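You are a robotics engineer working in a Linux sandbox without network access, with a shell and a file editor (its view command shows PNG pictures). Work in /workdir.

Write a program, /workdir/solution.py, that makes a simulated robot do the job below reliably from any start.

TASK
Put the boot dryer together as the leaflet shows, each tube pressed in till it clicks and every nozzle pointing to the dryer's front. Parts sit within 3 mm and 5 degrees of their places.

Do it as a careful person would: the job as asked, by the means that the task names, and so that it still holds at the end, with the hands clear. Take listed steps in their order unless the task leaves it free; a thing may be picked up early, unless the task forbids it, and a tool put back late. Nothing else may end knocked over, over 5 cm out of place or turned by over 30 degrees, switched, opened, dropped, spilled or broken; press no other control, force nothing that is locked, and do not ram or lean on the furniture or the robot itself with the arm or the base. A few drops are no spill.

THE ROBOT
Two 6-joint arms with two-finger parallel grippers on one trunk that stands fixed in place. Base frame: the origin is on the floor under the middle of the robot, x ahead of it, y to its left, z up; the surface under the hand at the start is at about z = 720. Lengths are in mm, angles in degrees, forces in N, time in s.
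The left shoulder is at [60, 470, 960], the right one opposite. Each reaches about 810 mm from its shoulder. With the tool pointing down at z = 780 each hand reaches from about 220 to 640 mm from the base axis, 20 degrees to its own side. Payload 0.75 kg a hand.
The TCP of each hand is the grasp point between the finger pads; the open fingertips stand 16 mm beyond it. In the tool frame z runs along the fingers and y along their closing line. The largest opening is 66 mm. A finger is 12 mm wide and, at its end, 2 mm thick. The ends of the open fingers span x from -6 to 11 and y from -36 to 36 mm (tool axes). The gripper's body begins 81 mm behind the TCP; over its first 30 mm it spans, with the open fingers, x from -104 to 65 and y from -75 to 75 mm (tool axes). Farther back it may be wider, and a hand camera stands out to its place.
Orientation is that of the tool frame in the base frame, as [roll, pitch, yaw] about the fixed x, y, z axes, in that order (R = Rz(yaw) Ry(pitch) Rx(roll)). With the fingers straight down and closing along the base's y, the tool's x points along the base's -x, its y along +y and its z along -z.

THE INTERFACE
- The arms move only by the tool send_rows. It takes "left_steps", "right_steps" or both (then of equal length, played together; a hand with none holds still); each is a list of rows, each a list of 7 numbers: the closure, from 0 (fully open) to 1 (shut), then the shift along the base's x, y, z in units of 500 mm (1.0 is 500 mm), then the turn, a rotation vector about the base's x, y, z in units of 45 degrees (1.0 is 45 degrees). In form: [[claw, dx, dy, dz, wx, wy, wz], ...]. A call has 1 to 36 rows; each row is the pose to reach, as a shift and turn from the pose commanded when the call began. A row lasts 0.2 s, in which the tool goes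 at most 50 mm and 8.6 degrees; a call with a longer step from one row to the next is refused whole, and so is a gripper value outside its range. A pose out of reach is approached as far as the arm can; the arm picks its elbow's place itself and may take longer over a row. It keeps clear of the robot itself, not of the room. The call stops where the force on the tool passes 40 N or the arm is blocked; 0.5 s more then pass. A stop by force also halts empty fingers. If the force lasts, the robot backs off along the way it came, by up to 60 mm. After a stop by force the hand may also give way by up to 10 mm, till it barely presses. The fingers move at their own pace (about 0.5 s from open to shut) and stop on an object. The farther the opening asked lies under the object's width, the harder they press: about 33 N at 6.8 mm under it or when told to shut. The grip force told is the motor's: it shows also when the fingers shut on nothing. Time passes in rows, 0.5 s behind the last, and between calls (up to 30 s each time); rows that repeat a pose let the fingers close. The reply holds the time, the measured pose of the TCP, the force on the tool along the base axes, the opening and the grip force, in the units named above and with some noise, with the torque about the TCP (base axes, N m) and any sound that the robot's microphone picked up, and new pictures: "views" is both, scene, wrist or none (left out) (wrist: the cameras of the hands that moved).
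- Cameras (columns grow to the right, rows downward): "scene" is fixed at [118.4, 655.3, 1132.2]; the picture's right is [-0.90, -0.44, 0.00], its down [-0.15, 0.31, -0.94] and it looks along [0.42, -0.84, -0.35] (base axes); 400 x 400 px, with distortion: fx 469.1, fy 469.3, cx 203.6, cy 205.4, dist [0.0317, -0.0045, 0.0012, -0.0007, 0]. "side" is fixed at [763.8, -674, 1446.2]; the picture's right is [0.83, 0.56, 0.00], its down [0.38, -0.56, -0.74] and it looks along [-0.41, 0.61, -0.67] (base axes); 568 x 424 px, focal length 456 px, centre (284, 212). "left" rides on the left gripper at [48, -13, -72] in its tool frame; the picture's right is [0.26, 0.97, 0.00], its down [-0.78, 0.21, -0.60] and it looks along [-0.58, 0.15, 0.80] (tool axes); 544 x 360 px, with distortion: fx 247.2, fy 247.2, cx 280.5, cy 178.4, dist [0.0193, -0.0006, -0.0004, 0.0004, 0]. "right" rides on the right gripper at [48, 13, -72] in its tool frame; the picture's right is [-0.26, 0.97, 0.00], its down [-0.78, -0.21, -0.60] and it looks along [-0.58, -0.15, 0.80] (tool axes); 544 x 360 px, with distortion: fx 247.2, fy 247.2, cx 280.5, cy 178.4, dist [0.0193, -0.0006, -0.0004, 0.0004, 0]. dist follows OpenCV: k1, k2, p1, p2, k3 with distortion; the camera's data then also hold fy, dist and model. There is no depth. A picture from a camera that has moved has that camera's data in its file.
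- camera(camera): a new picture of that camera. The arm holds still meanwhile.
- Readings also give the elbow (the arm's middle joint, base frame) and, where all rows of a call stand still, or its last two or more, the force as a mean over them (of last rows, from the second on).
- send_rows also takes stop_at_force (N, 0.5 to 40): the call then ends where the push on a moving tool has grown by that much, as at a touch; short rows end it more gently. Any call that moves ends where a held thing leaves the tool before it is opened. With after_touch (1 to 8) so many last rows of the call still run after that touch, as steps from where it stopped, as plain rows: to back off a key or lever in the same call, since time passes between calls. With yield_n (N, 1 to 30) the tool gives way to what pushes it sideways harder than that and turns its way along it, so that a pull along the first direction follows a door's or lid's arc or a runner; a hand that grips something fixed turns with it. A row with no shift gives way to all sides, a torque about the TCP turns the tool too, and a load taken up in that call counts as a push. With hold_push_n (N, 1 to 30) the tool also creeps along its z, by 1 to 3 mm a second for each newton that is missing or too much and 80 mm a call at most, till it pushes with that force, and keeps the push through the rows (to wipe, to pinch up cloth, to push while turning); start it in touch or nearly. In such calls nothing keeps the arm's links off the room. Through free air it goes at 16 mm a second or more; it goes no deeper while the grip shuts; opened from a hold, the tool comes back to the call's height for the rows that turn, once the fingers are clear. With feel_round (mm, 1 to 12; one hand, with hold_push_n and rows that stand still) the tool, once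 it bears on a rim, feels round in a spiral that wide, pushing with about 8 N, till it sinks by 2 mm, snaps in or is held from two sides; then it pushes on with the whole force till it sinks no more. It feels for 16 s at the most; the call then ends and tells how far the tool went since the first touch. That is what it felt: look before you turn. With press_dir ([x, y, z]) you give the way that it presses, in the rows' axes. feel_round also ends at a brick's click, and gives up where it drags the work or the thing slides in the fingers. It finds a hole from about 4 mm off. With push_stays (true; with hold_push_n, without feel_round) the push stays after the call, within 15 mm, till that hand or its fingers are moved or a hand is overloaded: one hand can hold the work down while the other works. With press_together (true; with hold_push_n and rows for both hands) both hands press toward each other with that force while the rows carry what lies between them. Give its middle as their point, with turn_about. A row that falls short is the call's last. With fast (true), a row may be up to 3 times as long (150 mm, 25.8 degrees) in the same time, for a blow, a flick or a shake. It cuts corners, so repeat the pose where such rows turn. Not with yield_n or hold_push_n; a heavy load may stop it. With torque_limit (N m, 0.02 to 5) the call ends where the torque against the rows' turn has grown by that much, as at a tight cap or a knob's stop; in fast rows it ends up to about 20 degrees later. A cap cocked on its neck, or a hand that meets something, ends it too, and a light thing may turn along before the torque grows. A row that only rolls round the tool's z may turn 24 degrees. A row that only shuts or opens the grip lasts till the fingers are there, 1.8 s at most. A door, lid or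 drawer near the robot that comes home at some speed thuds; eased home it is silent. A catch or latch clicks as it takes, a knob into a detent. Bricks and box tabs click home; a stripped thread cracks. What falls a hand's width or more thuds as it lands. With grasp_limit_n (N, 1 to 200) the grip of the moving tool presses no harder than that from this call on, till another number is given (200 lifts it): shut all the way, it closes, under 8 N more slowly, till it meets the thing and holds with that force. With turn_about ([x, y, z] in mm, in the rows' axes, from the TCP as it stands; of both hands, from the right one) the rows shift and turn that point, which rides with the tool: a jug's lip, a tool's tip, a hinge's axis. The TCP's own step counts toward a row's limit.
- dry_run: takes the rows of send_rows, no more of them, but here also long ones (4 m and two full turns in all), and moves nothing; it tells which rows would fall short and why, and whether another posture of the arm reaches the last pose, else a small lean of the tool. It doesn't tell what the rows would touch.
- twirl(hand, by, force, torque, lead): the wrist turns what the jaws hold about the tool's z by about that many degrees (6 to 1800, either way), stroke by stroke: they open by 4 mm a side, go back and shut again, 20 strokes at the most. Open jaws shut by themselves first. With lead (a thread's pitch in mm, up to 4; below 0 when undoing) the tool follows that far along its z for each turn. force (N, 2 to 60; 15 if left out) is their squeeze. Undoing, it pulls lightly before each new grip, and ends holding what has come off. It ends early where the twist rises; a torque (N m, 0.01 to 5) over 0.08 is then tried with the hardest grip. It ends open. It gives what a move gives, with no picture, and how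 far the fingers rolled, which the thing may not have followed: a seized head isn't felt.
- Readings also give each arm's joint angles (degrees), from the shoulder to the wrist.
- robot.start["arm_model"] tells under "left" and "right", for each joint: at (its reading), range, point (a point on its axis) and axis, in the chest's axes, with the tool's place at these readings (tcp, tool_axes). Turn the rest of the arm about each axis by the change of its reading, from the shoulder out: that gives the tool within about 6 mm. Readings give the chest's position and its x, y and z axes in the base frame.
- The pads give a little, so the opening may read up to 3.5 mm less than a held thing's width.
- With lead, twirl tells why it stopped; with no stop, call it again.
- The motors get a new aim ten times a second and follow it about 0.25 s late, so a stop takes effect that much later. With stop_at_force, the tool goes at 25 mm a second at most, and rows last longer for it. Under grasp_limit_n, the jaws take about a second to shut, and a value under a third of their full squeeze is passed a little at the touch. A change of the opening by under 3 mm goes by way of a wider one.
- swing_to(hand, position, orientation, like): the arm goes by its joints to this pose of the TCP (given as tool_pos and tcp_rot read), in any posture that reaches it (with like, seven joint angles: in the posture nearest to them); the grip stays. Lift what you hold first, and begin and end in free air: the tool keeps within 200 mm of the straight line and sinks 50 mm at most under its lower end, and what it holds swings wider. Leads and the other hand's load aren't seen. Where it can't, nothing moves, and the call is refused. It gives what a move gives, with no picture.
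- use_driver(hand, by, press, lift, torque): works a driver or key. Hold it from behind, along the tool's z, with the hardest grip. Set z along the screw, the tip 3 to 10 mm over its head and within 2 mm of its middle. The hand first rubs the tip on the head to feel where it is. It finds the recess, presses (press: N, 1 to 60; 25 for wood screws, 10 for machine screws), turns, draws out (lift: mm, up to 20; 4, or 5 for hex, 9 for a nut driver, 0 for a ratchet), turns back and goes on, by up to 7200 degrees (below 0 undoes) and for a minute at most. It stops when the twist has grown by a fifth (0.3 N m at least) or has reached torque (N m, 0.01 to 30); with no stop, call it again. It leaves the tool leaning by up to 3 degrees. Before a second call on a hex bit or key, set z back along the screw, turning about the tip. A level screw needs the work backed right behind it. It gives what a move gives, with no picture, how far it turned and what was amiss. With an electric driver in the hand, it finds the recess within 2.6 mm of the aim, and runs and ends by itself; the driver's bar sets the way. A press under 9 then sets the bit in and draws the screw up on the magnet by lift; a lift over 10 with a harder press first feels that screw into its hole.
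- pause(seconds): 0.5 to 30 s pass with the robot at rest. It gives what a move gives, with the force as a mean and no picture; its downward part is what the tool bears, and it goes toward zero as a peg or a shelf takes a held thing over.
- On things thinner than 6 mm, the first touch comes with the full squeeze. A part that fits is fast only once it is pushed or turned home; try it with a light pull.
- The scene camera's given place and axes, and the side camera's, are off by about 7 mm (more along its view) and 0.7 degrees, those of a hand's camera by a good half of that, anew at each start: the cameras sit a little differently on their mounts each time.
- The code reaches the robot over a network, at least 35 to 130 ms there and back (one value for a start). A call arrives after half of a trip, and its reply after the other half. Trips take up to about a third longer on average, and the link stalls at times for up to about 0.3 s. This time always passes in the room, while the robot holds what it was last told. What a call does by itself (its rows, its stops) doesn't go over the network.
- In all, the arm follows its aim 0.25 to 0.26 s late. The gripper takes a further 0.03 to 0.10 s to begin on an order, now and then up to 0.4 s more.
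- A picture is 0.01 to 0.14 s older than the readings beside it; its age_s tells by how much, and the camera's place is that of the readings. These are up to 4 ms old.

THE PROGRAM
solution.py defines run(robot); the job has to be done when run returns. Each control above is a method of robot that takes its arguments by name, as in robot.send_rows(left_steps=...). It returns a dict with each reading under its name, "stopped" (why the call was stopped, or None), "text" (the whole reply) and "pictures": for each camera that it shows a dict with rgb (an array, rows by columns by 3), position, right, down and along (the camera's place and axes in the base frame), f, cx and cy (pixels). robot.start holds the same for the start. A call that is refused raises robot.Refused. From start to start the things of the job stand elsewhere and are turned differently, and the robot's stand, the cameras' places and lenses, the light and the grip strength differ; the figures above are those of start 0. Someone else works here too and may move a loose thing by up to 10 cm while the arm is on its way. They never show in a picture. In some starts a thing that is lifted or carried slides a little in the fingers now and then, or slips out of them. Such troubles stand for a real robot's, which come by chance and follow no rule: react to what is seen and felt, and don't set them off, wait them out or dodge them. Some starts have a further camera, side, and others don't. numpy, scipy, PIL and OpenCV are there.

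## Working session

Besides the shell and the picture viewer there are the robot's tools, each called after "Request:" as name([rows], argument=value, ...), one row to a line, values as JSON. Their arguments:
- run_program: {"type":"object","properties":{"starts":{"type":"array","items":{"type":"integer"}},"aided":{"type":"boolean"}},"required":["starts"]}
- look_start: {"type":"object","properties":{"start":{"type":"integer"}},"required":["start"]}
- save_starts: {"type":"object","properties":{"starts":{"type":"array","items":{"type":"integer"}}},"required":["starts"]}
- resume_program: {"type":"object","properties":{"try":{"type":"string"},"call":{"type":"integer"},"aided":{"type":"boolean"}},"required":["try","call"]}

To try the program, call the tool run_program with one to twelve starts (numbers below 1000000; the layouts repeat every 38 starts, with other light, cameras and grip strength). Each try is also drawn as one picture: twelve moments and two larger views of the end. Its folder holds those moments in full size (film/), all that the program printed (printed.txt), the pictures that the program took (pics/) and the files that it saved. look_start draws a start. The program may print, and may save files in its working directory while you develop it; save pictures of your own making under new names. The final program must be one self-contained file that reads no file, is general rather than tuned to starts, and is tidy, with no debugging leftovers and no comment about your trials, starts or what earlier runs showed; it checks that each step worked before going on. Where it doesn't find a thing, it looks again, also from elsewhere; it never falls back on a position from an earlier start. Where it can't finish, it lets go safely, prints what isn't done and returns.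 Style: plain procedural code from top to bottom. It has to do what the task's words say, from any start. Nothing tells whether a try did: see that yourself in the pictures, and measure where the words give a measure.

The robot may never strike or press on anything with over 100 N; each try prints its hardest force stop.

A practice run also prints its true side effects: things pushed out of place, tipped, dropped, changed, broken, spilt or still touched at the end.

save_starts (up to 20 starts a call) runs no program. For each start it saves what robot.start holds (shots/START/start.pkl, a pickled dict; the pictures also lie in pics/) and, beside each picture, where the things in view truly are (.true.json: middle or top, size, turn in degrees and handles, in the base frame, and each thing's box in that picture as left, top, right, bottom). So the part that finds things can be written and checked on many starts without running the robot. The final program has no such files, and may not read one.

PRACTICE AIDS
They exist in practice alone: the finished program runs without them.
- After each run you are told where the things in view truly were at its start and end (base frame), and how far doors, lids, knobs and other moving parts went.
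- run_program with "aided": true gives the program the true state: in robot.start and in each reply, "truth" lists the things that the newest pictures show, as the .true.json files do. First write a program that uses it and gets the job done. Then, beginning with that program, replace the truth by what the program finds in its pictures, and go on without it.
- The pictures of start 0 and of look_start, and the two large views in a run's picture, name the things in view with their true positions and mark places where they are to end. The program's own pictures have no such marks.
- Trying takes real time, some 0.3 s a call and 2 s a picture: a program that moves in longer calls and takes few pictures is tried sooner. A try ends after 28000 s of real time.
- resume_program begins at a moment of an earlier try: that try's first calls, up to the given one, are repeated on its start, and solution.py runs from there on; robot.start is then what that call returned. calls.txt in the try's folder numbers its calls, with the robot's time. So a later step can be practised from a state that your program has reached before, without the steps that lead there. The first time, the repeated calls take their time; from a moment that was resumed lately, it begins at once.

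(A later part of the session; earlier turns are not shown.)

View /workdir/v/o.jpg

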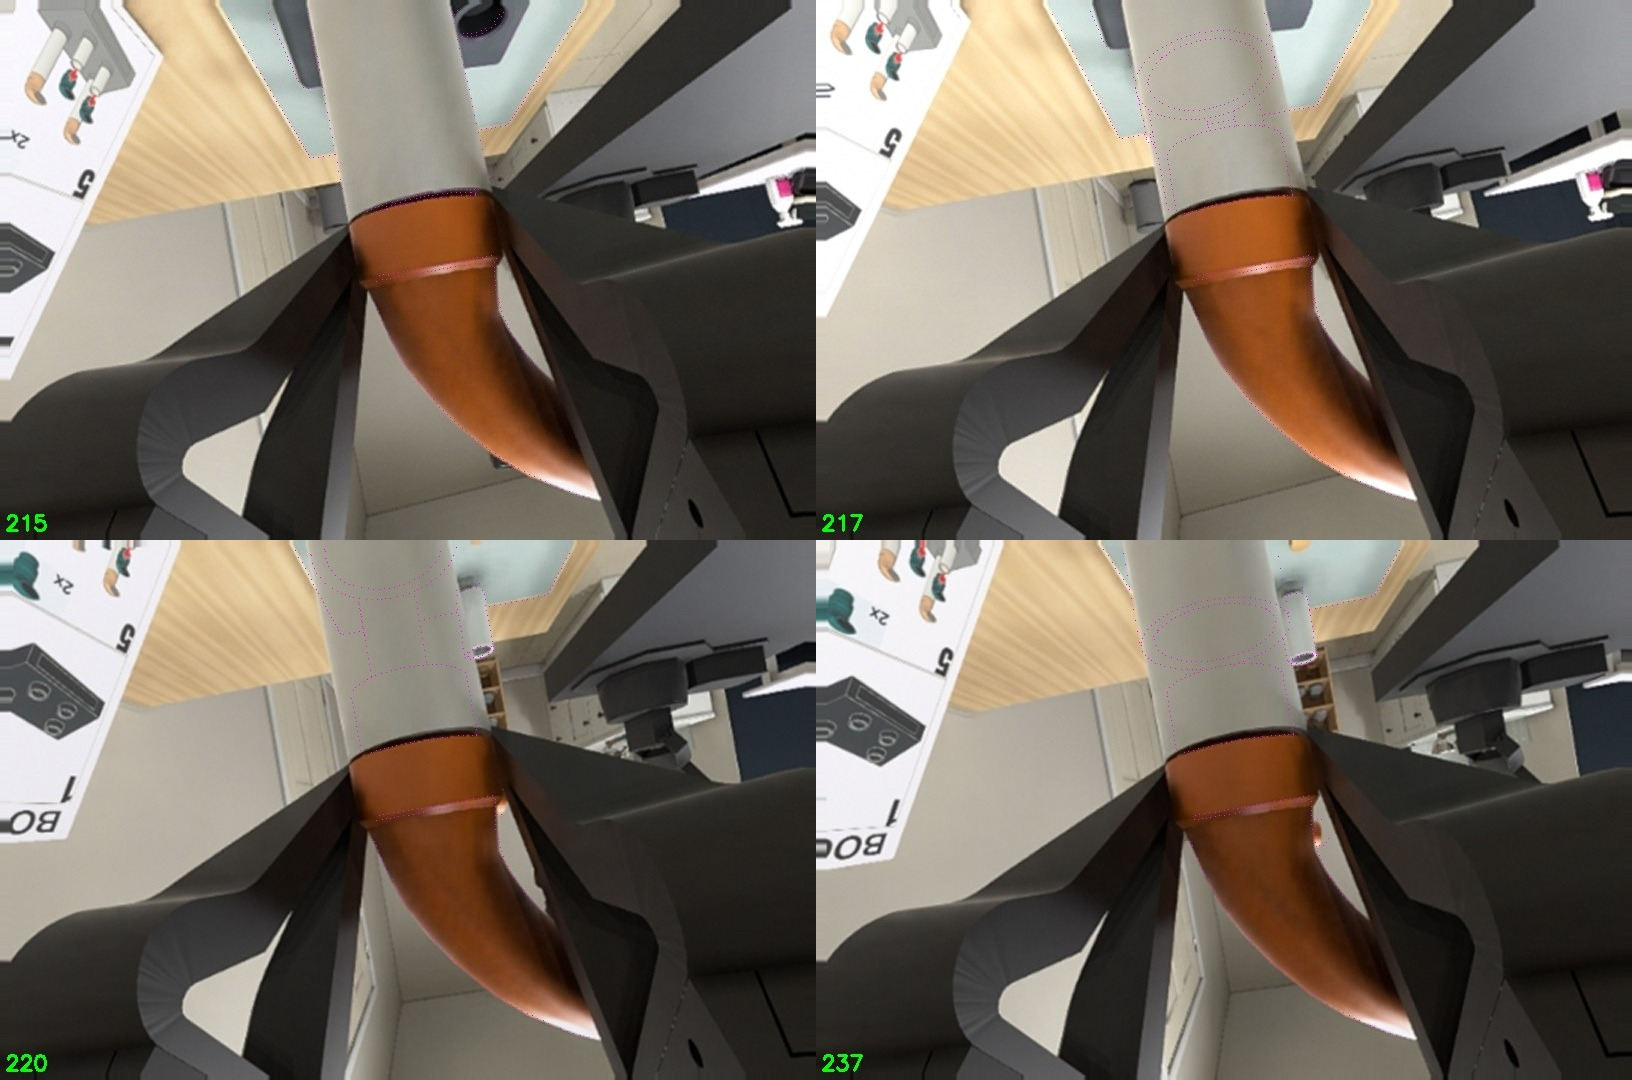

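View /workdir/runs/013_start9/film.png

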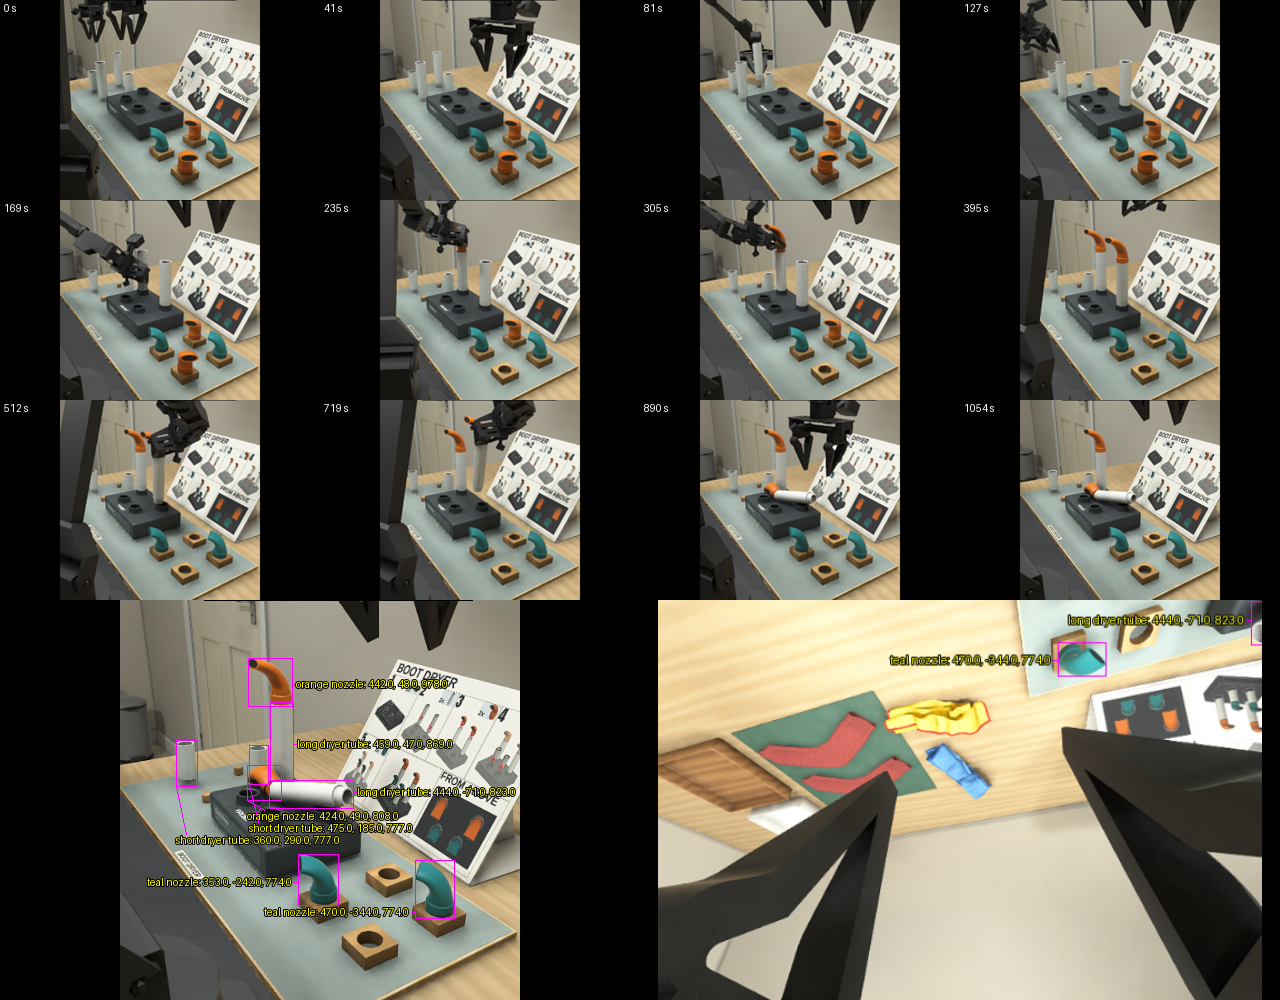

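```bash
cd /workdir; wc -l src/*.py; cat src/a_geometry.py src/b_arms.py
```

```text
  214 src/a_geometry.py
  108 src/b_arms.py
  327 src/c_vision.py
   80 src/d_room.py
  120 src/e_motion.py
  128 src/f_plan.py
  204 src/g_find.py
  254 src/h_job.py
 1435 total
"""Puts the boot dryer together in the leaflet's order.

All planning is done in the work board's frame: the origin lies on the mat under the middle of the
dryer's base, x points to the dryer's back, y to the robot's left, z up. Units: mm, degrees, N.
"""
import cv2
import numpy as np
from numpy.linalg import inv, norm
from scipy.spatial.transform import Rotation

# ---------------------------------------------------------------- poses

UP = np.array([0.0, 0.0, 1.0])


def unit(v):
    return v / np.maximum(norm(v, axis=-1, keepdims=True), 1e-9)


def turn(vector):
    return Rotation.from_rotvec(vector, degrees=True).as_matrix()


def turn_vector(matrix):
    return Rotation.from_matrix(matrix).as_rotvec(degrees=True)


def about(axis, angle):
    cross, angle = np.cross(np.eye(3), axis), np.radians(angle)[..., None, None]
    return np.eye(3) + np.sin(angle) * cross + (1 - np.cos(angle)) * cross @ cross


def about_y(angle):
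    return about((0, 1, 0), angle)


def about_z(angle):
    return about(UP, angle)


def frame(rotation=np.eye(3), at=(0, 0, 0)):
    pose = np.zeros(np.broadcast_shapes(rotation.shape[:-2], np.shape(at)[:-1]) + (4, 4))
    pose[..., :3, :3], pose[..., :3, 3], pose[..., 3, 3] = rotation, at, 1
    return pose


def place(pose, points):
    return np.asarray(points) @ pose[..., :3, :3].swapaxes(-1, -2) + (pose[:, None, :3, 3] if pose.ndim > 2 else pose[:3, 3])


def twist(six):
    """The pose for a shift (three numbers) and a turn vector (three more)."""
    return frame(turn(six[3:]), six[:3])


def untwist(pose):
    return np.r_[pose[:3, 3], turn_vector(pose[:3, :3])]


def difference(goal, start):
    """Shift and turn, along the outer axes, that lead from one pose to another."""
    return np.r_[goal[:3, 3] - start[:3, 3], turn_vector(goal[:3, :3] @ start[:3, :3].T)]


def moved(pose, six):
    return frame(turn(six[3:]) @ pose[:3, :3], pose[:3, 3] + six[:3])


def shifted(pose, by):
    return frame(pose[..., :3, :3], pose[..., :3, 3] + by)


def backed(tool, by):
    return tool @ frame(at=(0, 0, -by))


def heading(vector):
    return np.degrees(np.arctan2(vector[..., 1], vector[..., 0]))


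def wrapped(angle):
    return (angle + 180) % 360 - 180


def lean(pose):
    return np.degrees(np.arccos(np.clip(pose[..., 2, 2], -1, 1)))


def spread(*sigmas):
    return np.diag(np.array(sigmas, float) ** 2)


def grid(*axes):
    return np.stack(np.meshgrid(*axes, indexing="ij"), -1).reshape(-1, len(axes))


# ---------------------------------------------------------------- shapes of the things

RADIUS = 18.5                   # of the tubes and of the nozzles' collars
SPIGOT = 16.7                   # length of the narrow end that goes into a socket or a tube
TUBE_LENGTH = {"long": 156.6, "short": 91.6}
NOZZLE_BEND = {"orange": (0.2, 54.2, 10.7), "teal": (5.7, 34.7, 6.1)}    # stem, bend's radius, lip
BASE_HALF, BASE_TOP, SOCKET_TOP = (84.8, 124.7), 57.1, 74.9
SOCKETS = {"long": [(42.1, 75), (42.1, -75)], "short": [(-39.9, 45), (-39.9, -45)]}
MAT_MIDDLE, MAT_HALF, MAT_OVER_TABLE = (-29.9, 0), (155.6, 385.6), 11.5
HOLDERS, HOLDER_HALF, HOLDER_TOP = [(55, -215), (55, -320), (-60, -215), (-60, -320)], 25, 18.5
PEGS = [(x, -y) for x, y in HOLDERS]
ROUND = np.array([about_z(a)[:, 0] for a in range(0, 360, 12)])


def loft(rings):
    """A surface through rings of points: corners, four-sided faces, and edges with their two faces."""
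    rings = np.array(rings, float)
    points = rings.reshape(-1, 3)
    i = np.arange(len(points)).reshape(rings.shape[:2])
    j, f = np.roll(i, -1, 1), i[:-1]
    faces = np.stack([i[:-1], j[:-1], j[1:], i[1:]], -1).reshape(-1, 4)
    edges = np.vstack([np.stack([i[:-1], i[1:], f, np.roll(f, 1, 1)], -1).reshape(-1, 4),
                       np.stack([i[1:-1], j[1:-1], f[:-1], f[1:]], -1).reshape(-1, 4)])
    corner = points[faces]
    normals = unit(np.cross(corner[:, 2] - corner[:, 0], corner[:, 3] - corner[:, 1]))
    sharp = (normals[edges[:, 2]] * normals[edges[:, 3]]).sum(1) < 0.8
    return dict(points=points, faces=faces, edges=edges, normals=normals, sharp=sharp)


def join(meshes):
    p = np.cumsum([0] + [len(m["points"]) for m in meshes])
    f = np.cumsum([0] + [len(m["faces"]) for m in meshes])
    whole = {key: np.concatenate([m[key] for m in meshes]) for key in ("points", "normals", "sharp")}
    whole["faces"] = np.vstack([m["faces"] + a for m, a in zip(meshes, p)])
    whole["edges"] = np.vstack([m["edges"] + [a, a, b, b] for m, a, b in zip(meshes, p, f)])
    return whole


def circles(profile, middle=(0, 0)):
    return [ROUND * max(r, 0.01) + [*middle, z] for r, z in profile]


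def oblong(a, b, z):
    return np.array([[a, b, z], [-a, b, z], [-a, -b, z], [a, -b, z]])


def block(half, low, high, middle):
    rings = [oblong(0.01, 0.01, low), oblong(*half, low), oblong(*half, high), oblong(0.01, 0.01, high)]
    return loft(np.array(rings) + [*middle, 0])


def base_mesh():
    r = 7.1
    arcs = np.array([[about_z(a + b)[:, 0] for b in np.linspace(0, 90, 5)] for a in (0, 90, 180, 270)])
    profile = [(r, 5.5)] + [(max(r * np.cos(a), 0.01), BASE_TOP - r + r * np.sin(a)) for a in np.linspace(0, np.pi / 2, 5)]
    rings = [(oblong(BASE_HALF[0] - r, BASE_HALF[1] - r, z)[:, None] + arcs * out).reshape(-1, 3) for out, z in profile]
    rings.append(rings[-1] * [1e-4, 1e-4, 1])
    collar = [(23.2, BASE_TOP), (22.9, BASE_TOP), (21, BASE_TOP + 4), (21, SOCKET_TOP), (16.3, SOCKET_TOP),
              (15.2, SOCKET_TOP - 1.3), (15.2, BASE_TOP)]
    return join([loft(rings)] + [loft(circles(collar, at)) for pair in SOCKETS.values() for at in pair])


def tube_mesh(length):
    return loft(circles([(12, SPIGOT), (12, 0), (14.8, 0), (14.8, SPIGOT), (18.6, SPIGOT), (18.6, length), (16.6, length),
                         (15.8, length - 0.35), (15.15, length - 1), (15.15, SPIGOT), (12, SPIGOT)]))


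def round_sections(profile):
    """Cross sections, each as its middle and its two half axes, for pairs of radius and height."""
    return [[(0, 0, z), (r, 0, 0), (0, r, 0)] for r, z in profile]


def tube_sections(length):
    return np.array(round_sections([(14.8, 3)] + [(RADIUS, z) for z in np.linspace(SPIGOT, length, int(length / 13))]))


def nozzle_sections(stem, radius, lip):
    """The cross sections of a nozzle that stands on its spigot and points along -x."""
    sections = round_sections([(14.7, 3), (RADIUS, 23)])
    sweep = np.radians(75)
    length = stem + radius * sweep + lip
    for s in np.r_[0, stem + radius * sweep * np.linspace(0, 1, 9), length]:
        angle = np.clip((s - stem) / radius, 0, sweep)
        across, _, along = about_y(-np.degrees(angle)).T
        middle = radius * across + [-radius, 0, 31.3 + min(s, stem)] + max(0, s - stem - radius * sweep) * along
        flare = (s / length) ** 0.7
        sections.append([middle, (16.5 - 8.5 * flare) * across, (0, 16.5 + 4.4 * flare, 0)])
    return np.array(sections)


def ring(section, scale=1.0):
    return section[0] + scale * ROUND[:, :2] @ section[1:]


def nozzle_mesh(sections):
    step = 0.05 * unit(np.cross(*sections[-1, 1:]))
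    mouth = [ring(sections[-1], 0.765), ring(sections[-1], 0.765) + step, ring(sections[-1], 0.001) + step]
    return loft(circles([(0, 0), (14.7, 0), (14.7, SPIGOT), (18.4, SPIGOT), (18.4, 30.3)])
                + [ring(section) for section in sections[2:]] + mouth)


def finger_rings(opening, back):
    """Both fingers in the tool's frame, from their tips back to z = back."""
    tip = np.array([(7.8, 0, 16), (-1.9, 0, 16), (-1.9, 2, 16), (7.8, 2, 16)])
    knee = np.array([(19, 4, -40), (-21.6, 5.3, -40), (-21.6, 26.3, -40), (19, 26.3, -40)])
    rings = np.array([tip.mean(0) + (tip - tip.mean(0)) * 1e-3, tip, tip + (knee - tip) * (16 - back) / 56])
    rings = rings + [0, opening / 2, 0]
    return rings, (rings * [1, -1, 1])[:, ::-1]


SECTIONS = {kind: tube_sections(length) for kind, length in TUBE_LENGTH.items()}
SECTIONS.update({kind: nozzle_sections(*bend) for kind, bend in NOZZLE_BEND.items()})
MESH = {kind: tube_mesh(length) for kind, length in TUBE_LENGTH.items()}
MESH.update({kind: nozzle_mesh(SECTIONS[kind]) for kind in NOZZLE_BEND})
MESH["base"] = base_mesh()
MESH["board"] = join([block(MAT_HALF, -0.1, 0, MAT_MIDDLE)]
                     + [block((HOLDER_HALF, HOLDER_HALF), 0, HOLDER_TOP, at) for at in HOLDERS])


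# ---------------------------------------------------------------- what is known while the job goes on

SIDE = {"left": -1, "right": 1}
NOW = {}        # the robot, its latest reply, where it stands by the board, the pictures that still hold
ARMS = {}       # for each hand: its calibration, the friction in its joints, what it holds
THINGS = []     # board, base and the parts found: kind, pose, how uncertain that is, state

# ---------------------------------------------------------------- the arms' geometry

UPPER_ARM, FOREARM, HAND, ELBOW_OFFSET = 305.9, 300.0, 200.0, 11.31
JOINT_LOW = np.array([-170, -70, 20, -169, 8, -170])        # the wrist keeps off its straight posture
JOINT_HIGH = np.array([170, 67, 160, 169, 121, 170])
ARM_DOUBT = spread(0.8, 0.8, 0.8, 2.5, 2.5, 2.5, 20, 20, 4, 0.3, 0.3, 1.5, 0.7, 0.7, 0.7, 0.25, 0.25, 0.25)


def other_hand(hand):
    return "left" if hand == "right" else "right"


def shoulder(hand):
    return np.array([60.0, -470.0 * SIDE[hand], 960.0])


def chain(hand, q):
    """The frames of shoulder, forearm, wrist and tool in the robot's frame, at these joint angles."""
    s, q = SIDE[hand], np.moveaxis(q, -1, 0)
    swivel = frame(about_z(s * q[0]), shoulder(hand))
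    forearm = swivel @ frame(about_y(q[1] + ELBOW_OFFSET)) @ frame(about_y(q[2] - ELBOW_OFFSET), UPPER_ARM * UP)
    wrist = forearm @ frame(about_z(s * q[3]), FOREARM * UP)
    return swivel, forearm, wrist, wrist @ frame(about_y(q[4])) @ frame(about_z(s * q[5]), HAND * UP)


def jacobian(hand, q):
    swivel, forearm, wrist, tool = (pose[:3] for pose in chain(hand, q))
    s = SIDE[hand]
    axes = np.array([s * UP, swivel[:, 1], swivel[:, 1], s * wrist[:, 2], wrist[:, 1], s * tool[:, 2]])
    places = np.array([swivel, swivel, forearm, wrist, wrist, wrist])[..., 3]
    return np.vstack([np.radians(np.cross(axes, tool[:, 3] - places)).T, axes.T])


def dead_band(hand, q):
    """How far friction lets each joint trail its aim; at the shoulder that grows with the reach."""
    reach = norm(chain(hand, q)[3][:2, 3] - shoulder(hand)[:2])
    return np.array([0.11, 0.27 + reach / 1250, 0.2, 0.04, 0.08, 0.0])


def posture(hand, tool):
    """The joint angles for a tool pose in the robot's frame; beyond its reach the elbow is straight."""
    s = SIDE[hand]
    wrist = tool[..., :3, 3] - HAND * tool[..., :3, 2] - shoulder(hand)
    far = norm(wrist, axis=-1)
    slope, upper, lower = np.degrees(np.arccos(np.clip(
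        [wrist[..., 2] / far, (UPPER_ARM ** 2 + far ** 2 - FOREARM ** 2) / (2 * UPPER_ARM * far),
         (FOREARM ** 2 + far ** 2 - UPPER_ARM ** 2) / (2 * FOREARM * far)], -1, 1)))
    m = about_y(-slope - lower) @ about_z(-heading(wrist)) @ tool[..., :3, :3]
    return np.stack([s * heading(wrist), slope - upper - ELBOW_OFFSET, lower + upper + ELBOW_OFFSET,
                     s * heading(m[..., 2]), lean(m), s * heading(m[..., 2, :2] * [-1, 1])], -1)


def joint_room(q):
    """How many degrees the joint nearest to a limit has left."""
    return np.minimum(q - JOINT_LOW, JOINT_HIGH - q).min(-1)


def note(reply):
    """Keeps the robot's latest readings and counts the clicks that it has heard."""
    NOW["reply"] = {**NOW["reply"], **reply}
    NOW["clicks"] += "snap" in reply["text"]
    return reply


def read_tool(hand):
    rotation = Rotation.from_euler("xyz", NOW["reply"][hand + "_tcp_rot"], degrees=True).as_matrix()
    return frame(rotation, NOW["reply"][hand + "_tool_pos"])


def read_joints(hand):
    return posture(hand, read_tool(hand))


def read_opening(hand):
    return NOW["reply"][hand + "_grip_width"]


def arm_foot(hand):
    """The robot's frame over the board, as this arm's calibration has it."""
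    return NOW["stand"] @ frame(at=shoulder(hand)) @ twist(ARMS[hand]["error"][6:12]) @ frame(at=-shoulder(hand))


def true_tool(hand, q=None):
    """Where the tool truly is over the board, at these joint readings or at the present ones.

    The calibration has 18 numbers: the joints' offsets, a twist of the shoulder, a twist of the tool.
    """
    error = ARMS[hand]["error"]
    return arm_foot(hand) @ chain(hand, (read_joints(hand) if q is None else q) + error[:6])[3] @ twist(error[12:])


def true_posture(hand, tool):
    """The joint readings at which the tool truly has this pose over the board."""
    error = ARMS[hand]["error"]
    return posture(hand, inv(arm_foot(hand)) @ tool @ inv(twist(error[12:]))) - error[:6]


def set_up_arm(hand):
    ARMS[hand] = dict(error=np.zeros(18), doubt=ARM_DOUBT, looks=0, slack=np.zeros(6), claw=0.0, holds=None,
                      mount=inv(camera_pose(NOW["reply"]["pictures"][hand])) @ read_tool(hand))
```

```bash
cd /workdir; cat src/c_vision.py src/d_room.py
```

```text
# ---------------------------------------------------------------- pictures and the edges in them


def camera_pose(picture):
    axes = np.array([picture["right"], picture["down"], picture["along"]]).T
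    return frame(Rotation.from_matrix(axes).as_matrix(), picture["position"])


def make_view(picture):
    """The picture without distortion, and the slopes of its log brightness, in which changes of colour count more."""
    lens = np.array([[picture["f"], 0, picture["cx"]], [0, picture.get("fy", picture["f"]), picture["cy"]], [0, 0, 1]])
    rows, columns = picture["rgb"].shape[:2]
    u, v = cv2.initUndistortRectifyMap(lens, np.array(picture.get("dist", np.zeros(5)), float), None, lens,
                                       (columns, rows), cv2.CV_32FC1)
    rgb = cv2.remap(np.ascontiguousarray(picture["rgb"]), u, v, cv2.INTER_CUBIC, borderMode=cv2.BORDER_REPLICATE)
    level = cv2.GaussianBlur(np.log(rgb.astype(np.float32) + 20), (0, 0), 0.7)
    mixed = cv2.transform(level, np.sqrt(3) * (np.eye(3) - 2 / 9))
    return dict(rgb=rgb, lens=lens, level=level, blind=(u < 3) | (v < 3) | (u > columns - 4) | (v > rows - 4),
                slopes=[cv2.Scharr(mixed, -1, 1, 0) / 32, cv2.Scharr(mixed, -1, 0, 1) / 32], maps={})


def project(view, points):
    return points[..., :2] / np.maximum(points[..., 2:], 1) * np.diag(view["lens"])[:2] + view["lens"][:2, 2]


def pixel_index(view, pixels):
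    rows, columns = view["blind"].shape
    return np.clip(pixels[..., 1] + 0.5, 0, rows - 1).astype(int), np.clip(pixels[..., 0] + 0.5, 0, columns - 1).astype(int)


def blind_fingers(view, hand):
    """Marks the part of a hand camera's picture that its fingers cover."""
    covered = np.zeros(view["blind"].shape, np.uint8)
    for rings in finger_rings(read_opening(hand), -66):
        corners = project(view, place(ARMS[hand]["mount"], rings.reshape(-1, 3)))
        cv2.fillConvexPoly(covered, cv2.convexHull(corners.round().astype(np.int32)), 1)
    view["blind"] = view["blind"] | (cv2.dilate(covered, np.ones((9, 9))) > 0)


def outline(view, mesh, pose, gap=3.0):
    """Points every few pixels along a mesh's silhouette and creases; pose is in the camera's frame."""
    points, normals, edges = place(pose, mesh["points"]), mesh["normals"] @ pose[:3, :3].T, mesh["edges"]
    facing = (normals * points[mesh["faces"]].mean(1)).sum(1) < 0
    one, other = facing[edges[:, 2]], facing[edges[:, 3]]
    k = np.flatnonzero((one != other) | (mesh["sharp"] & (one | other)))
    length = norm(np.cross(unit(points[edges[k, 0]]), unit(points[edges[k, 1]])), axis=1) * view["lens"][0, 0]
    count = np.diff(np.floor(np.r_[0, np.cumsum(length / gap)])).astype(int)
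    share = (np.arange(count.sum()) - np.repeat(np.cumsum(count) - count, count) + 0.5) / np.repeat(count, count)
    k = np.repeat(k, count)
    a, b = points[edges[k, 0]], points[edges[k, 1]]
    at, out = a + (b - a) * share[:, None], unit(normals[edges[k, 2]] + normals[edges[k, 3]])
    along = np.where(mesh["sharp"][k, None], b - a, np.cross(out, at))
    across = np.cross(at, along)
    across *= np.sign((across * out).sum(1))[:, None]
    return dict(at=at, along=unit(along), out=out, across=unit(across[:, :2]), rim=(one != other)[k])


def subset(line, keep):
    return {key: values[keep] for key, values in line.items()}


def in_sight(view, points):
    return (points[..., 2] > 15) & ~view["blind"][pixel_index(view, project(view, points))]


def hidden_by(points, mesh, pose):
    """Which of the points (camera frame) lie behind a face of the mesh."""
    corners, normals = place(pose, mesh["points"]), mesh["normals"] @ pose[:3, :3].T
    faces = corners[mesh["faces"]]
    offsets = (normals * faces.mean(1)).sum(1)
    faces, normals, offsets = faces[offsets < 0], normals[offsets < 0], offsets[offsets < 0]
    towards = unit(corners.mean(0))
    cone = (unit(corners) @ towards).min()
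    near = np.flatnonzero(unit(points) @ towards > (cone - 1e-3 if cone > 0 else -1))
    rays = unit(points[near]).astype(np.float32)
    through = np.ones((len(near), len(faces)), bool)
    for side in range(4):
        through &= rays @ np.cross(faces[:, side - 1], faces[:, side]).T.astype(np.float32) <= 0
    ray, face = np.nonzero(through)
    depth = offsets[face] / np.minimum((rays[ray] * normals[face]).sum(1), -1e-6)
    hidden = np.zeros(len(points), bool)
    hidden[near[ray[depth < norm(points[near[ray]], axis=1) - 1.5]]] = True
    return hidden


def in_picture(view, kind, pose):
    """Whether any of a thing, with this pose in the camera's frame, may lie within the picture's bounds."""
    points = place(pose, MESH[kind]["points"]) @ view["lens"].T
    bounds = np.array(view["blind"].shape[::-1]) * points[:, 2:]
    return (points[:, :2] > 0).any(0).all() and (points[:, :2] < bounds).any(0).all() and points[:, 2].max() > 15


def seen_outlines(view, shapes, others=()):
    """The parts of the outlines of shapes, (kind, pose in the camera's frame), that nothing hides."""
    lines = [outline(view, MESH[kind], pose) for kind, pose in shapes]
    lines = [subset(line, in_sight(view, line["at"])) for line in lines]
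    points = np.vstack([line["at"] + 0.4 * line["out"] for line in lines])
    hidden = np.zeros(len(points), bool)
    for kind, pose in [*shapes, *others]:
        if in_picture(view, kind, pose):
            hidden |= hidden_by(points, MESH[kind], pose)
    parts = np.split(hidden, np.cumsum([len(line["at"]) for line in lines])[:-1])
    return [subset(line, ~part) for line, part in zip(lines, parts)]


def slope_products(slope_u, slope_v):
    return [np.einsum("...k,...k", a, b) for a, b in ((slope_u, slope_u), (slope_u, slope_v), (slope_v, slope_v))]


def edge_strength(products, u, v):
    """How clearly an edge runs square to the direction (u, v)."""
    uu, uv, vv = products
    square = u * u * uu + 2 * u * v * uv + v * v * vv
    return np.maximum(np.sqrt(np.abs(square)) - 1.5 * np.sqrt(np.abs(uu + vv - square)), 0)


def match_edges(view, line, reach):
    """For each outline point: how many pixels farther out the likeliest edge lies, and how likely it is."""
    if not len(line["at"]):
        return np.zeros(0), np.zeros(0)
    steps = np.arange(-np.ceil(2.5 * max(reach, 1)), np.ceil(2.5 * max(reach, 1)) + 0.1, 0.5)
    pixels = (project(view, line["at"])[:, None] + line["across"][:, None] * steps[:, None]).astype(np.float32)
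    products = slope_products(*(cv2.remap(slope, pixels, None, cv2.INTER_LINEAR) for slope in view["slopes"]))
    strength = edge_strength(products, *line["across"].T[..., None])
    before, here, after = strength[:, :-2], strength[:, 1:-1], strength[:, 2:]
    peak = (here >= before) & (here > after) & ~view["blind"][pixel_index(view, pixels[:, 1:-1])]
    offset = np.where(peak, steps[1:-1] + 0.25 * (before - after) / np.minimum(before - 2 * here + after, -1e-9), 0)
    weight = peak * here ** 2 / (here ** 2 + 0.02 ** 2) * np.exp(-0.5 * (offset / reach) ** 2)
    best = np.arange(len(weight)), weight.argmax(1)
    return offset[best], weight[best]


def edge_maps(view, blur):
    """For eight directions, how near a pixel is to such an edge, less the clutter round it."""
    if blur not in view["maps"]:
        maps, products = [], slope_products(*view["slopes"])
        for angle in np.arange(8) * 22.5:
            strength = edge_strength(products, *about_z(angle)[:2, 0].tolist()) * ~view["blind"]
            near = cv2.dilate(strength ** 2 / (strength ** 2 + 0.03 ** 2), np.ones((2 * blur - 1, 2 * blur - 1)))
            clutter = cv2.blur(cv2.blur(near, (14 * blur + 1,) * 2), (14 * blur + 1,) * 2)
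            maps.append((cv2.GaussianBlur(near, (0, 0), blur) - clutter) * ~view["blind"])
        view["maps"][blur] = np.array(maps)
    return view["maps"][blur]


def edge_scores(view, points, along, blur):
    """How well each of many guesses at an outline (guesses, points, 3; camera frame) lies on edges."""
    (x, y, z), (dx, dy, dz) = (np.moveaxis(vectors.astype(np.float32), -1, 0) for vectors in (points, along))
    direction = np.rint(np.arctan2(z * dx - x * dz, y * dz - z * dy) * (8 / np.pi)).astype(int) & 7
    return (edge_maps(view, blur)[(direction, *pixel_index(view, project(view, points)))] * (z > 15)).sum(-1)


def pixel_motion(view, line, pose):
    """How far each outline point moves outward in the picture with a twist of pose in its own frame."""
    at, across = line["at"], line["across"]
    gain = np.c_[across, -(across * at[:, :2]).sum(1) / at[:, 2]] * view["lens"][0, 0] / at[:, 2:]
    return np.c_[gain @ pose[:3, :3], np.radians(np.cross(at - pose[:3, 3], gain)) @ pose[:3, :3]]


def likeliest_twist(view, line, pose, doubt):
    """Of many twists of pose drawn from its uncertainty, the one that lays the outline best on edges.

    Each round draws more narrowly round the best twists of the round before.
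    """
    if len(line["at"]) < 10:
        return np.zeros(6)
    line, random = subset(line, slice(None, None, len(line["at"]) // 200 + 1)), np.random.default_rng(0)
    rounds = [(5000, 1.2, 5), (2500, 0.3, 3), (2500, 0.15, 2)] if blur_in_pixels(view, line, pose, doubt) > 8 else [(2500, 1.2, 2)]
    best = np.zeros((1, 6))
    for count, width, blur in rounds:
        draws = best[np.arange(count) % len(best)] + width * random.normal(size=(count, 6)) * np.linspace(0, 1.5, count)[:, None] ** 0.4
        twists = draws @ np.linalg.cholesky(doubt).T
        turns = (pose[:3, :3] @ turn(twists[:, 3:]) @ pose[:3, :3].T).transpose(0, 2, 1)
        points = (line["at"] - pose[:3, 3]) @ turns + place(pose, twists[:, :3])[:, None]
        best = draws[np.argsort(0.3 * (draws ** 2).sum(1) - edge_scores(view, points, line["along"] @ turns, blur))[:20]]
    return np.linalg.cholesky(doubt) @ best[0]


def blur_in_pixels(view, line, pose, doubt):
    motion = pixel_motion(view, line, pose)
    return np.sqrt(((motion @ doubt) * motion).sum(1).mean()) if len(motion) else 0.0


def gather(lines):
    return {key: np.concatenate([line[key] for line in lines]) for key in lines[0]}


# ---------------------------------------------------------------- fitting the models to a picture

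EDGE_WEIGHT = 0.3       # what one matched edge point tells, in 1 / pixel ** 2
FAIR_MATCH = 0.42       # the share of a thing's outline that lies on edges if the thing is really there
POSE_NOISE = spread(0.4, 0.4, 0.4, 0.12, 0.12, 0.12)        # what the calibration can't explain
DRIFT = spread(0.12, 0.12, 0.06, 0.03, 0.03, 0.06)          # how far a thing may shift between two pictures


def calibrate_mount(hand, view):
    """Finds where the camera sits on the hand from the edges of the open fingers."""
    mesh = join([loft(rings) for rings in finger_rings(read_opening(hand), -40)])
    given = ARMS[hand]["mount"]

    def silhouette(pose):
        line = outline(view, mesh, pose)
        return subset(line, line["rim"] & in_sight(view, line["at"]))

    line = silhouette(given)
    shifts = grid(np.arange(-8, 8.1), np.arange(-8, 8.1), np.arange(-16, 16.1, 1.5))
    pixels, grey = project(view, line["at"] + shifts[:, None]), view["level"].mean(2)
    inside, outside = (grey[pixel_index(view, pixels + step * line["across"])] for step in (-2.5, 2.5))
    mount = shifted(given, shifts[np.clip(outside - inside, -0.5, 0.5).sum(1).argmax()])
    prior = inv(spread(4, 4, 4, 0.3, 0.3, 0.3))
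    for reach in (4, 3, 2, 1.5, 1, 1):
        line = silhouette(mount)
        offset, weight = match_edges(view, line, reach)
        motion, off = pixel_motion(view, line, mount), untwist(inv(given) @ mount)
        weighted = motion.T * weight * EDGE_WEIGHT
        mount = mount @ twist(np.linalg.solve(weighted @ motion + prior, weighted @ offset - prior @ off))
    return mount, weight.mean()


def calibration_gain(hand):
    """How the tool's pose, in its own frame, changes with each number of the calibration."""
    error, tool = ARMS[hand]["error"], true_tool(hand)
    columns = []
    for k in range(len(error)):
        error[k] += 0.01
        columns.append(untwist(inv(tool) @ true_tool(hand)) / 0.01)
        error[k] -= 0.01
    return np.array(columns).T


def fit_view(view, tool, tool_doubt, things):
    """Fits the tool's pose and the things' poses to the picture together, each held by its uncertainty.

    Returns the twists found (the tool's first), their covariance, and for each thing how well its
    outline matches and how many points of it were in sight.
    """
    mount = view["mount"]
    doubts = [tool_doubt] + [thing["doubt"] for thing in things]
    carried = [thing is view["holds"] for thing in things]
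    twists = np.zeros((len(doubts), 6))

    def lay_out():
        camera = mount @ inv(tool @ twist(twists[0]))
        poses = [(mount @ thing["grip"] if held else camera @ thing["pose"]) @ twist(six)
                 for thing, held, six in zip(things, carried, twists[1:])]
        return poses, seen_outlines(view, [(thing["kind"], pose) for thing, pose in zip(things, poses)])

    poses, lines = lay_out()
    steady = [line for line, held, pose, thing in zip(lines, carried, poses, things)
              if not held and blur_in_pixels(view, line, pose, thing["doubt"]) < 4]
    blur = blur_in_pixels(view, gather(steady), mount, tool_doubt)
    if blur > 3:
        twists[0] = untwist(inv(twist(likeliest_twist(view, gather(steady), mount, tool_doubt))))
        poses, lines = lay_out()
    for k, (line, pose, thing) in enumerate(zip(lines, poses, things), 1):
        own = blur_in_pixels(view, line, pose, thing["doubt"])
        if own > 3:
            twists[k] = likeliest_twist(view, line, pose, thing["doubt"])
        blur = max(blur, own)
    prior = np.zeros((twists.size, twists.size))
    for k, doubt in enumerate(doubts):
        prior[6 * k:6 * k + 6, 6 * k:6 * k + 6] = inv(doubt)
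    for reach in (5, 4, 3, 2.5, 2, 1.5, 1.2, 1)[0 if blur > 3 else 3:]:
        poses, lines = lay_out()
        known, pull, quality = prior.copy(), -prior @ twists.ravel(), []
        for k, (line, pose, held) in enumerate(zip(lines, poses, carried), 1):
            offset, weight = match_edges(view, line, reach)
            motion = np.c_[pixel_motion(view, line, mount) * (held - 1), pixel_motion(view, line, pose)]
            index = np.r_[0:6, 6 * k:6 * k + 6]
            weighted = motion.T * weight * EDGE_WEIGHT
            known[np.ix_(index, index)] += weighted @ motion
            pull[index] += weighted @ offset
            quality.append((weight.mean() if len(weight) else 0.0, len(weight)))
        twists += np.linalg.solve(known, pull).reshape(-1, 6)
    return twists, inv(known), quality


def hand_view(hand, picture):
    view = make_view(picture)
    blind_fingers(view, hand)
    view.update(hand=hand, mount=ARMS[hand]["mount"], holds=ARMS[hand]["holds"])
    return view


def known_things(hand=None):
    """The things whose places are known, with what this hand holds."""
    return [thing for thing in THINGS if thing["state"] not in ("held", "lost") or (hand and thing is ARMS[hand]["holds"])]


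def learn_from(view):
    """Improves the hand's calibration and the poses of the things in sight, and notes how they match."""
    hand = view["hand"]
    arm, gain, things = ARMS[hand], calibration_gain(hand), known_things(hand)
    tool, tool_doubt = true_tool(hand), gain @ arm["doubt"] @ gain.T + POSE_NOISE
    twists, doubt, quality = fit_view(view, tool, tool_doubt, things)
    standing = np.array([pair for pair, thing in zip(quality, things) if thing is not arm["holds"]])
    view["sure"] = standing.prod(1).sum() >= FAIR_MATCH * standing[:, 1].sum()
    view["tool"] = tool @ twist(twists[0] * view["sure"])
    view["camera"] = view["mount"] @ inv(view["tool"])
    if view["sure"]:
        kalman = arm["doubt"] @ gain.T @ inv(tool_doubt)
        arm["error"] += kalman @ twists[0]
        arm["looks"] += 1
        arm["doubt"] = arm["doubt"] - kalman @ (tool_doubt - doubt[:6, :6]) @ kalman.T + ARM_DOUBT * 0.2 ** arm["looks"]
    for k, (thing, (match, count)) in enumerate(zip(things, quality), 1):
        thing["match"], thing["count"] = match, count
        if thing["kind"] != "board" and match > FAIR_MATCH:
            key = "grip" if thing is arm["holds"] else "pose"
            thing[key] = thing[key] @ twist(twists[k])
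            thing["doubt"] = doubt[6 * k:6 * k + 6, 6 * k:6 * k + 6] + DRIFT
    return view


def look(hand):
    """Takes a picture with the hand's camera and learns from it; the first ones, far off the guess, are fitted twice."""
    view = learn_from(hand_view(hand, note(NOW["robot"].camera(camera=hand))["pictures"][hand]))
    return learn_from(view) if ARMS[hand]["looks"] < 4 else view


def refit(view, thing, doubt):
    """Fits a thing to the picture anew with more freedom, and keeps that fit if it matches better."""
    before = dict(thing)
    thing["doubt"] = doubt
    learn_from(view)
    if thing["match"] < before["match"] + 0.04:
        thing.update(before)

# ---------------------------------------------------------------- keeping clear of things

TIGHT, ROOMY = 8, 22        # the least gap allowed between the hand and a thing, and a comfortable one


def post(low, high, radius, middle=(0, 0), half=(0, 0)):
    """An upright solid, as its pose, half sizes and radius: a box whose sides are swollen by the radius."""
    return frame(at=(*middle, (low + high) / 2)), np.array([*half, (high - low) / 2]), radius


def horn_solid(one, other):
    along, thick = other[0] - one[0], norm(one[1])
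    axes = np.array([np.cross((0, 1, 0), unit(along)), (0, 1, 0), unit(along)]).T
    return frame(axes, one[0] + along / 2), np.array([0, other[2, 1] - thick, norm(along) / 2 + 2]), thick


SOLIDS = {kind: [post(0, length, RADIUS)] for kind, length in TUBE_LENGTH.items()}
SOLIDS.update({kind: [post(0, 32, RADIUS)] + [horn_solid(*SECTIONS[kind][[a, b]]) for a, b in ((2, 6), (6, 9), (9, 12))]
               for kind in NOZZLE_BEND})
SOLIDS["base"] = [post(0, BASE_TOP, 7, half=np.subtract(BASE_HALF, 7))]
SOLIDS["base"] += [post(0, SOCKET_TOP, 21, at) for pair in SOCKETS.values() for at in pair]
SOLIDS["board"] = [post(-200, -MAT_OVER_TABLE, 0, half=(900, 1200)), post(-200, 0, 0, MAT_MIDDLE, MAT_HALF)]
SOLIDS["board"] += [post(-20, HOLDER_TOP, 0, at, (HOLDER_HALF, HOLDER_HALF)) for at in HOLDERS]
SOLIDS["board"] += [post(-20, 20, 11, at) for at in PEGS]
LEAFLET = frame(about_y(36), (128, 0, 0)) @ frame(at=(50, 0, 160)), np.array([50, 330, 162]), 0
PALM = np.array([[(-32, 30), (-76, 76), (-105, -80)],       # in the tool's frame: the fingers' rail,
                 [(-22, 22), (45, 74), (-74, -73)], [(-22, 22), (-74, -45), (-74, -73)],        # its two ends,
                 [(42, 66), (-24, 24), (-94, -71)],         # the camera
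                 [(-118, -30), (-24, 24), (-140, -93)]])    # and the bracket opposite
PALM_BALLS = np.vstack([grid(*[np.linspace(a, b, (b - a + 63) // 32 - (b - a < 2)) for a, b in box], [0]) for box in PALM])
ROBOT = [post(773, 833, 0, half=(175, 615))] + [post(833, 1000, 95, shoulder(hand)[:2]) for hand in SIDE]


def solids_of(thing):
    return [(thing["pose"] @ pose, half, radius) for pose, half, radius in SOLIDS[thing["kind"]]]


def room_solids(without=None):
    solids = [LEAFLET] + [(NOW["stand"] @ pose, half, radius) for pose, half, radius in ROBOT]
    return solids + [solid for thing in known_things() if thing is not without for solid in solids_of(thing)]


def solid_gap(points, half, radius):
    """The distance of points, in a solid's frame, from that solid; below zero inside it."""
    x, y, z = np.moveaxis(np.abs(points) - half, -1, 0)
    side = np.sqrt(np.maximum(x, 0) ** 2 + np.maximum(y, 0) ** 2) + np.minimum(np.maximum(x, y), 0) - radius
    return np.sqrt(np.maximum(side, 0) ** 2 + np.maximum(z, 0) ** 2) + np.minimum(np.maximum(side, z), 0)


def gaps(poses, balls, solids, enough=40.0):
    """For each pose of a body made of balls (x, y, z, radius), its least gap to the solids."""
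    middle = balls[:, :3].mean(0, keepdims=True)
    size = (norm(balls[:, :3] - middle, axis=1) + balls[:, 3]).max()
    least = np.full(len(poses), enough)
    for pose, half, radius in solids:
        inside = inv(pose) @ poses
        near = solid_gap(place(inside, middle)[:, 0], half, radius) - size < least
        least[near] = np.minimum(least[near], (solid_gap(place(inside[near], balls[:, :3]), half, radius) - balls[:, 3]).min(1))
    return least


def finger_balls(opening):
    """The fingers' edges; their tips may come nearer to things than the rest of the hand."""
    corners = np.vstack([rings[-1] for back in (16, 5, -8, -24, -40, -56) for rings in finger_rings(opening, back)])
    return np.c_[corners, np.interp(corners[:, 2], (-40, 0), (-3, -TIGHT))]


def part_balls(kind, pose=np.eye(4), above=0):
    sections = SECTIONS[kind][SECTIONS[kind][:, 0, 2] > above]
    return np.c_[place(pose, sections[:, 0]), sections[:, 2, 1]]


def clearance(hand, q, solids, opening=66, load=None):
    """For each set of joint readings, the least gap of the arm and its load to the solids and to itself."""
    forearm, tool = arm_foot(hand) @ chain(hand, q + ARMS[hand]["error"][:6])[1], true_tool(hand, q)
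    balls = [PALM_BALLS, finger_balls(opening)] + ([part_balls(load["kind"], load["grip"])] if load else [])
    return np.min([gaps(tool, np.vstack(balls + [grid([0], [0], (-135, -165, -200), [40])]), solids),
                   gaps(forearm, grid([0], [0], np.linspace(0, 270, 9), [40]), solids),
                   gaps(inv(forearm) @ tool, np.vstack(balls), [post(0, FOREARM - 30, 25)])], axis=0)
```

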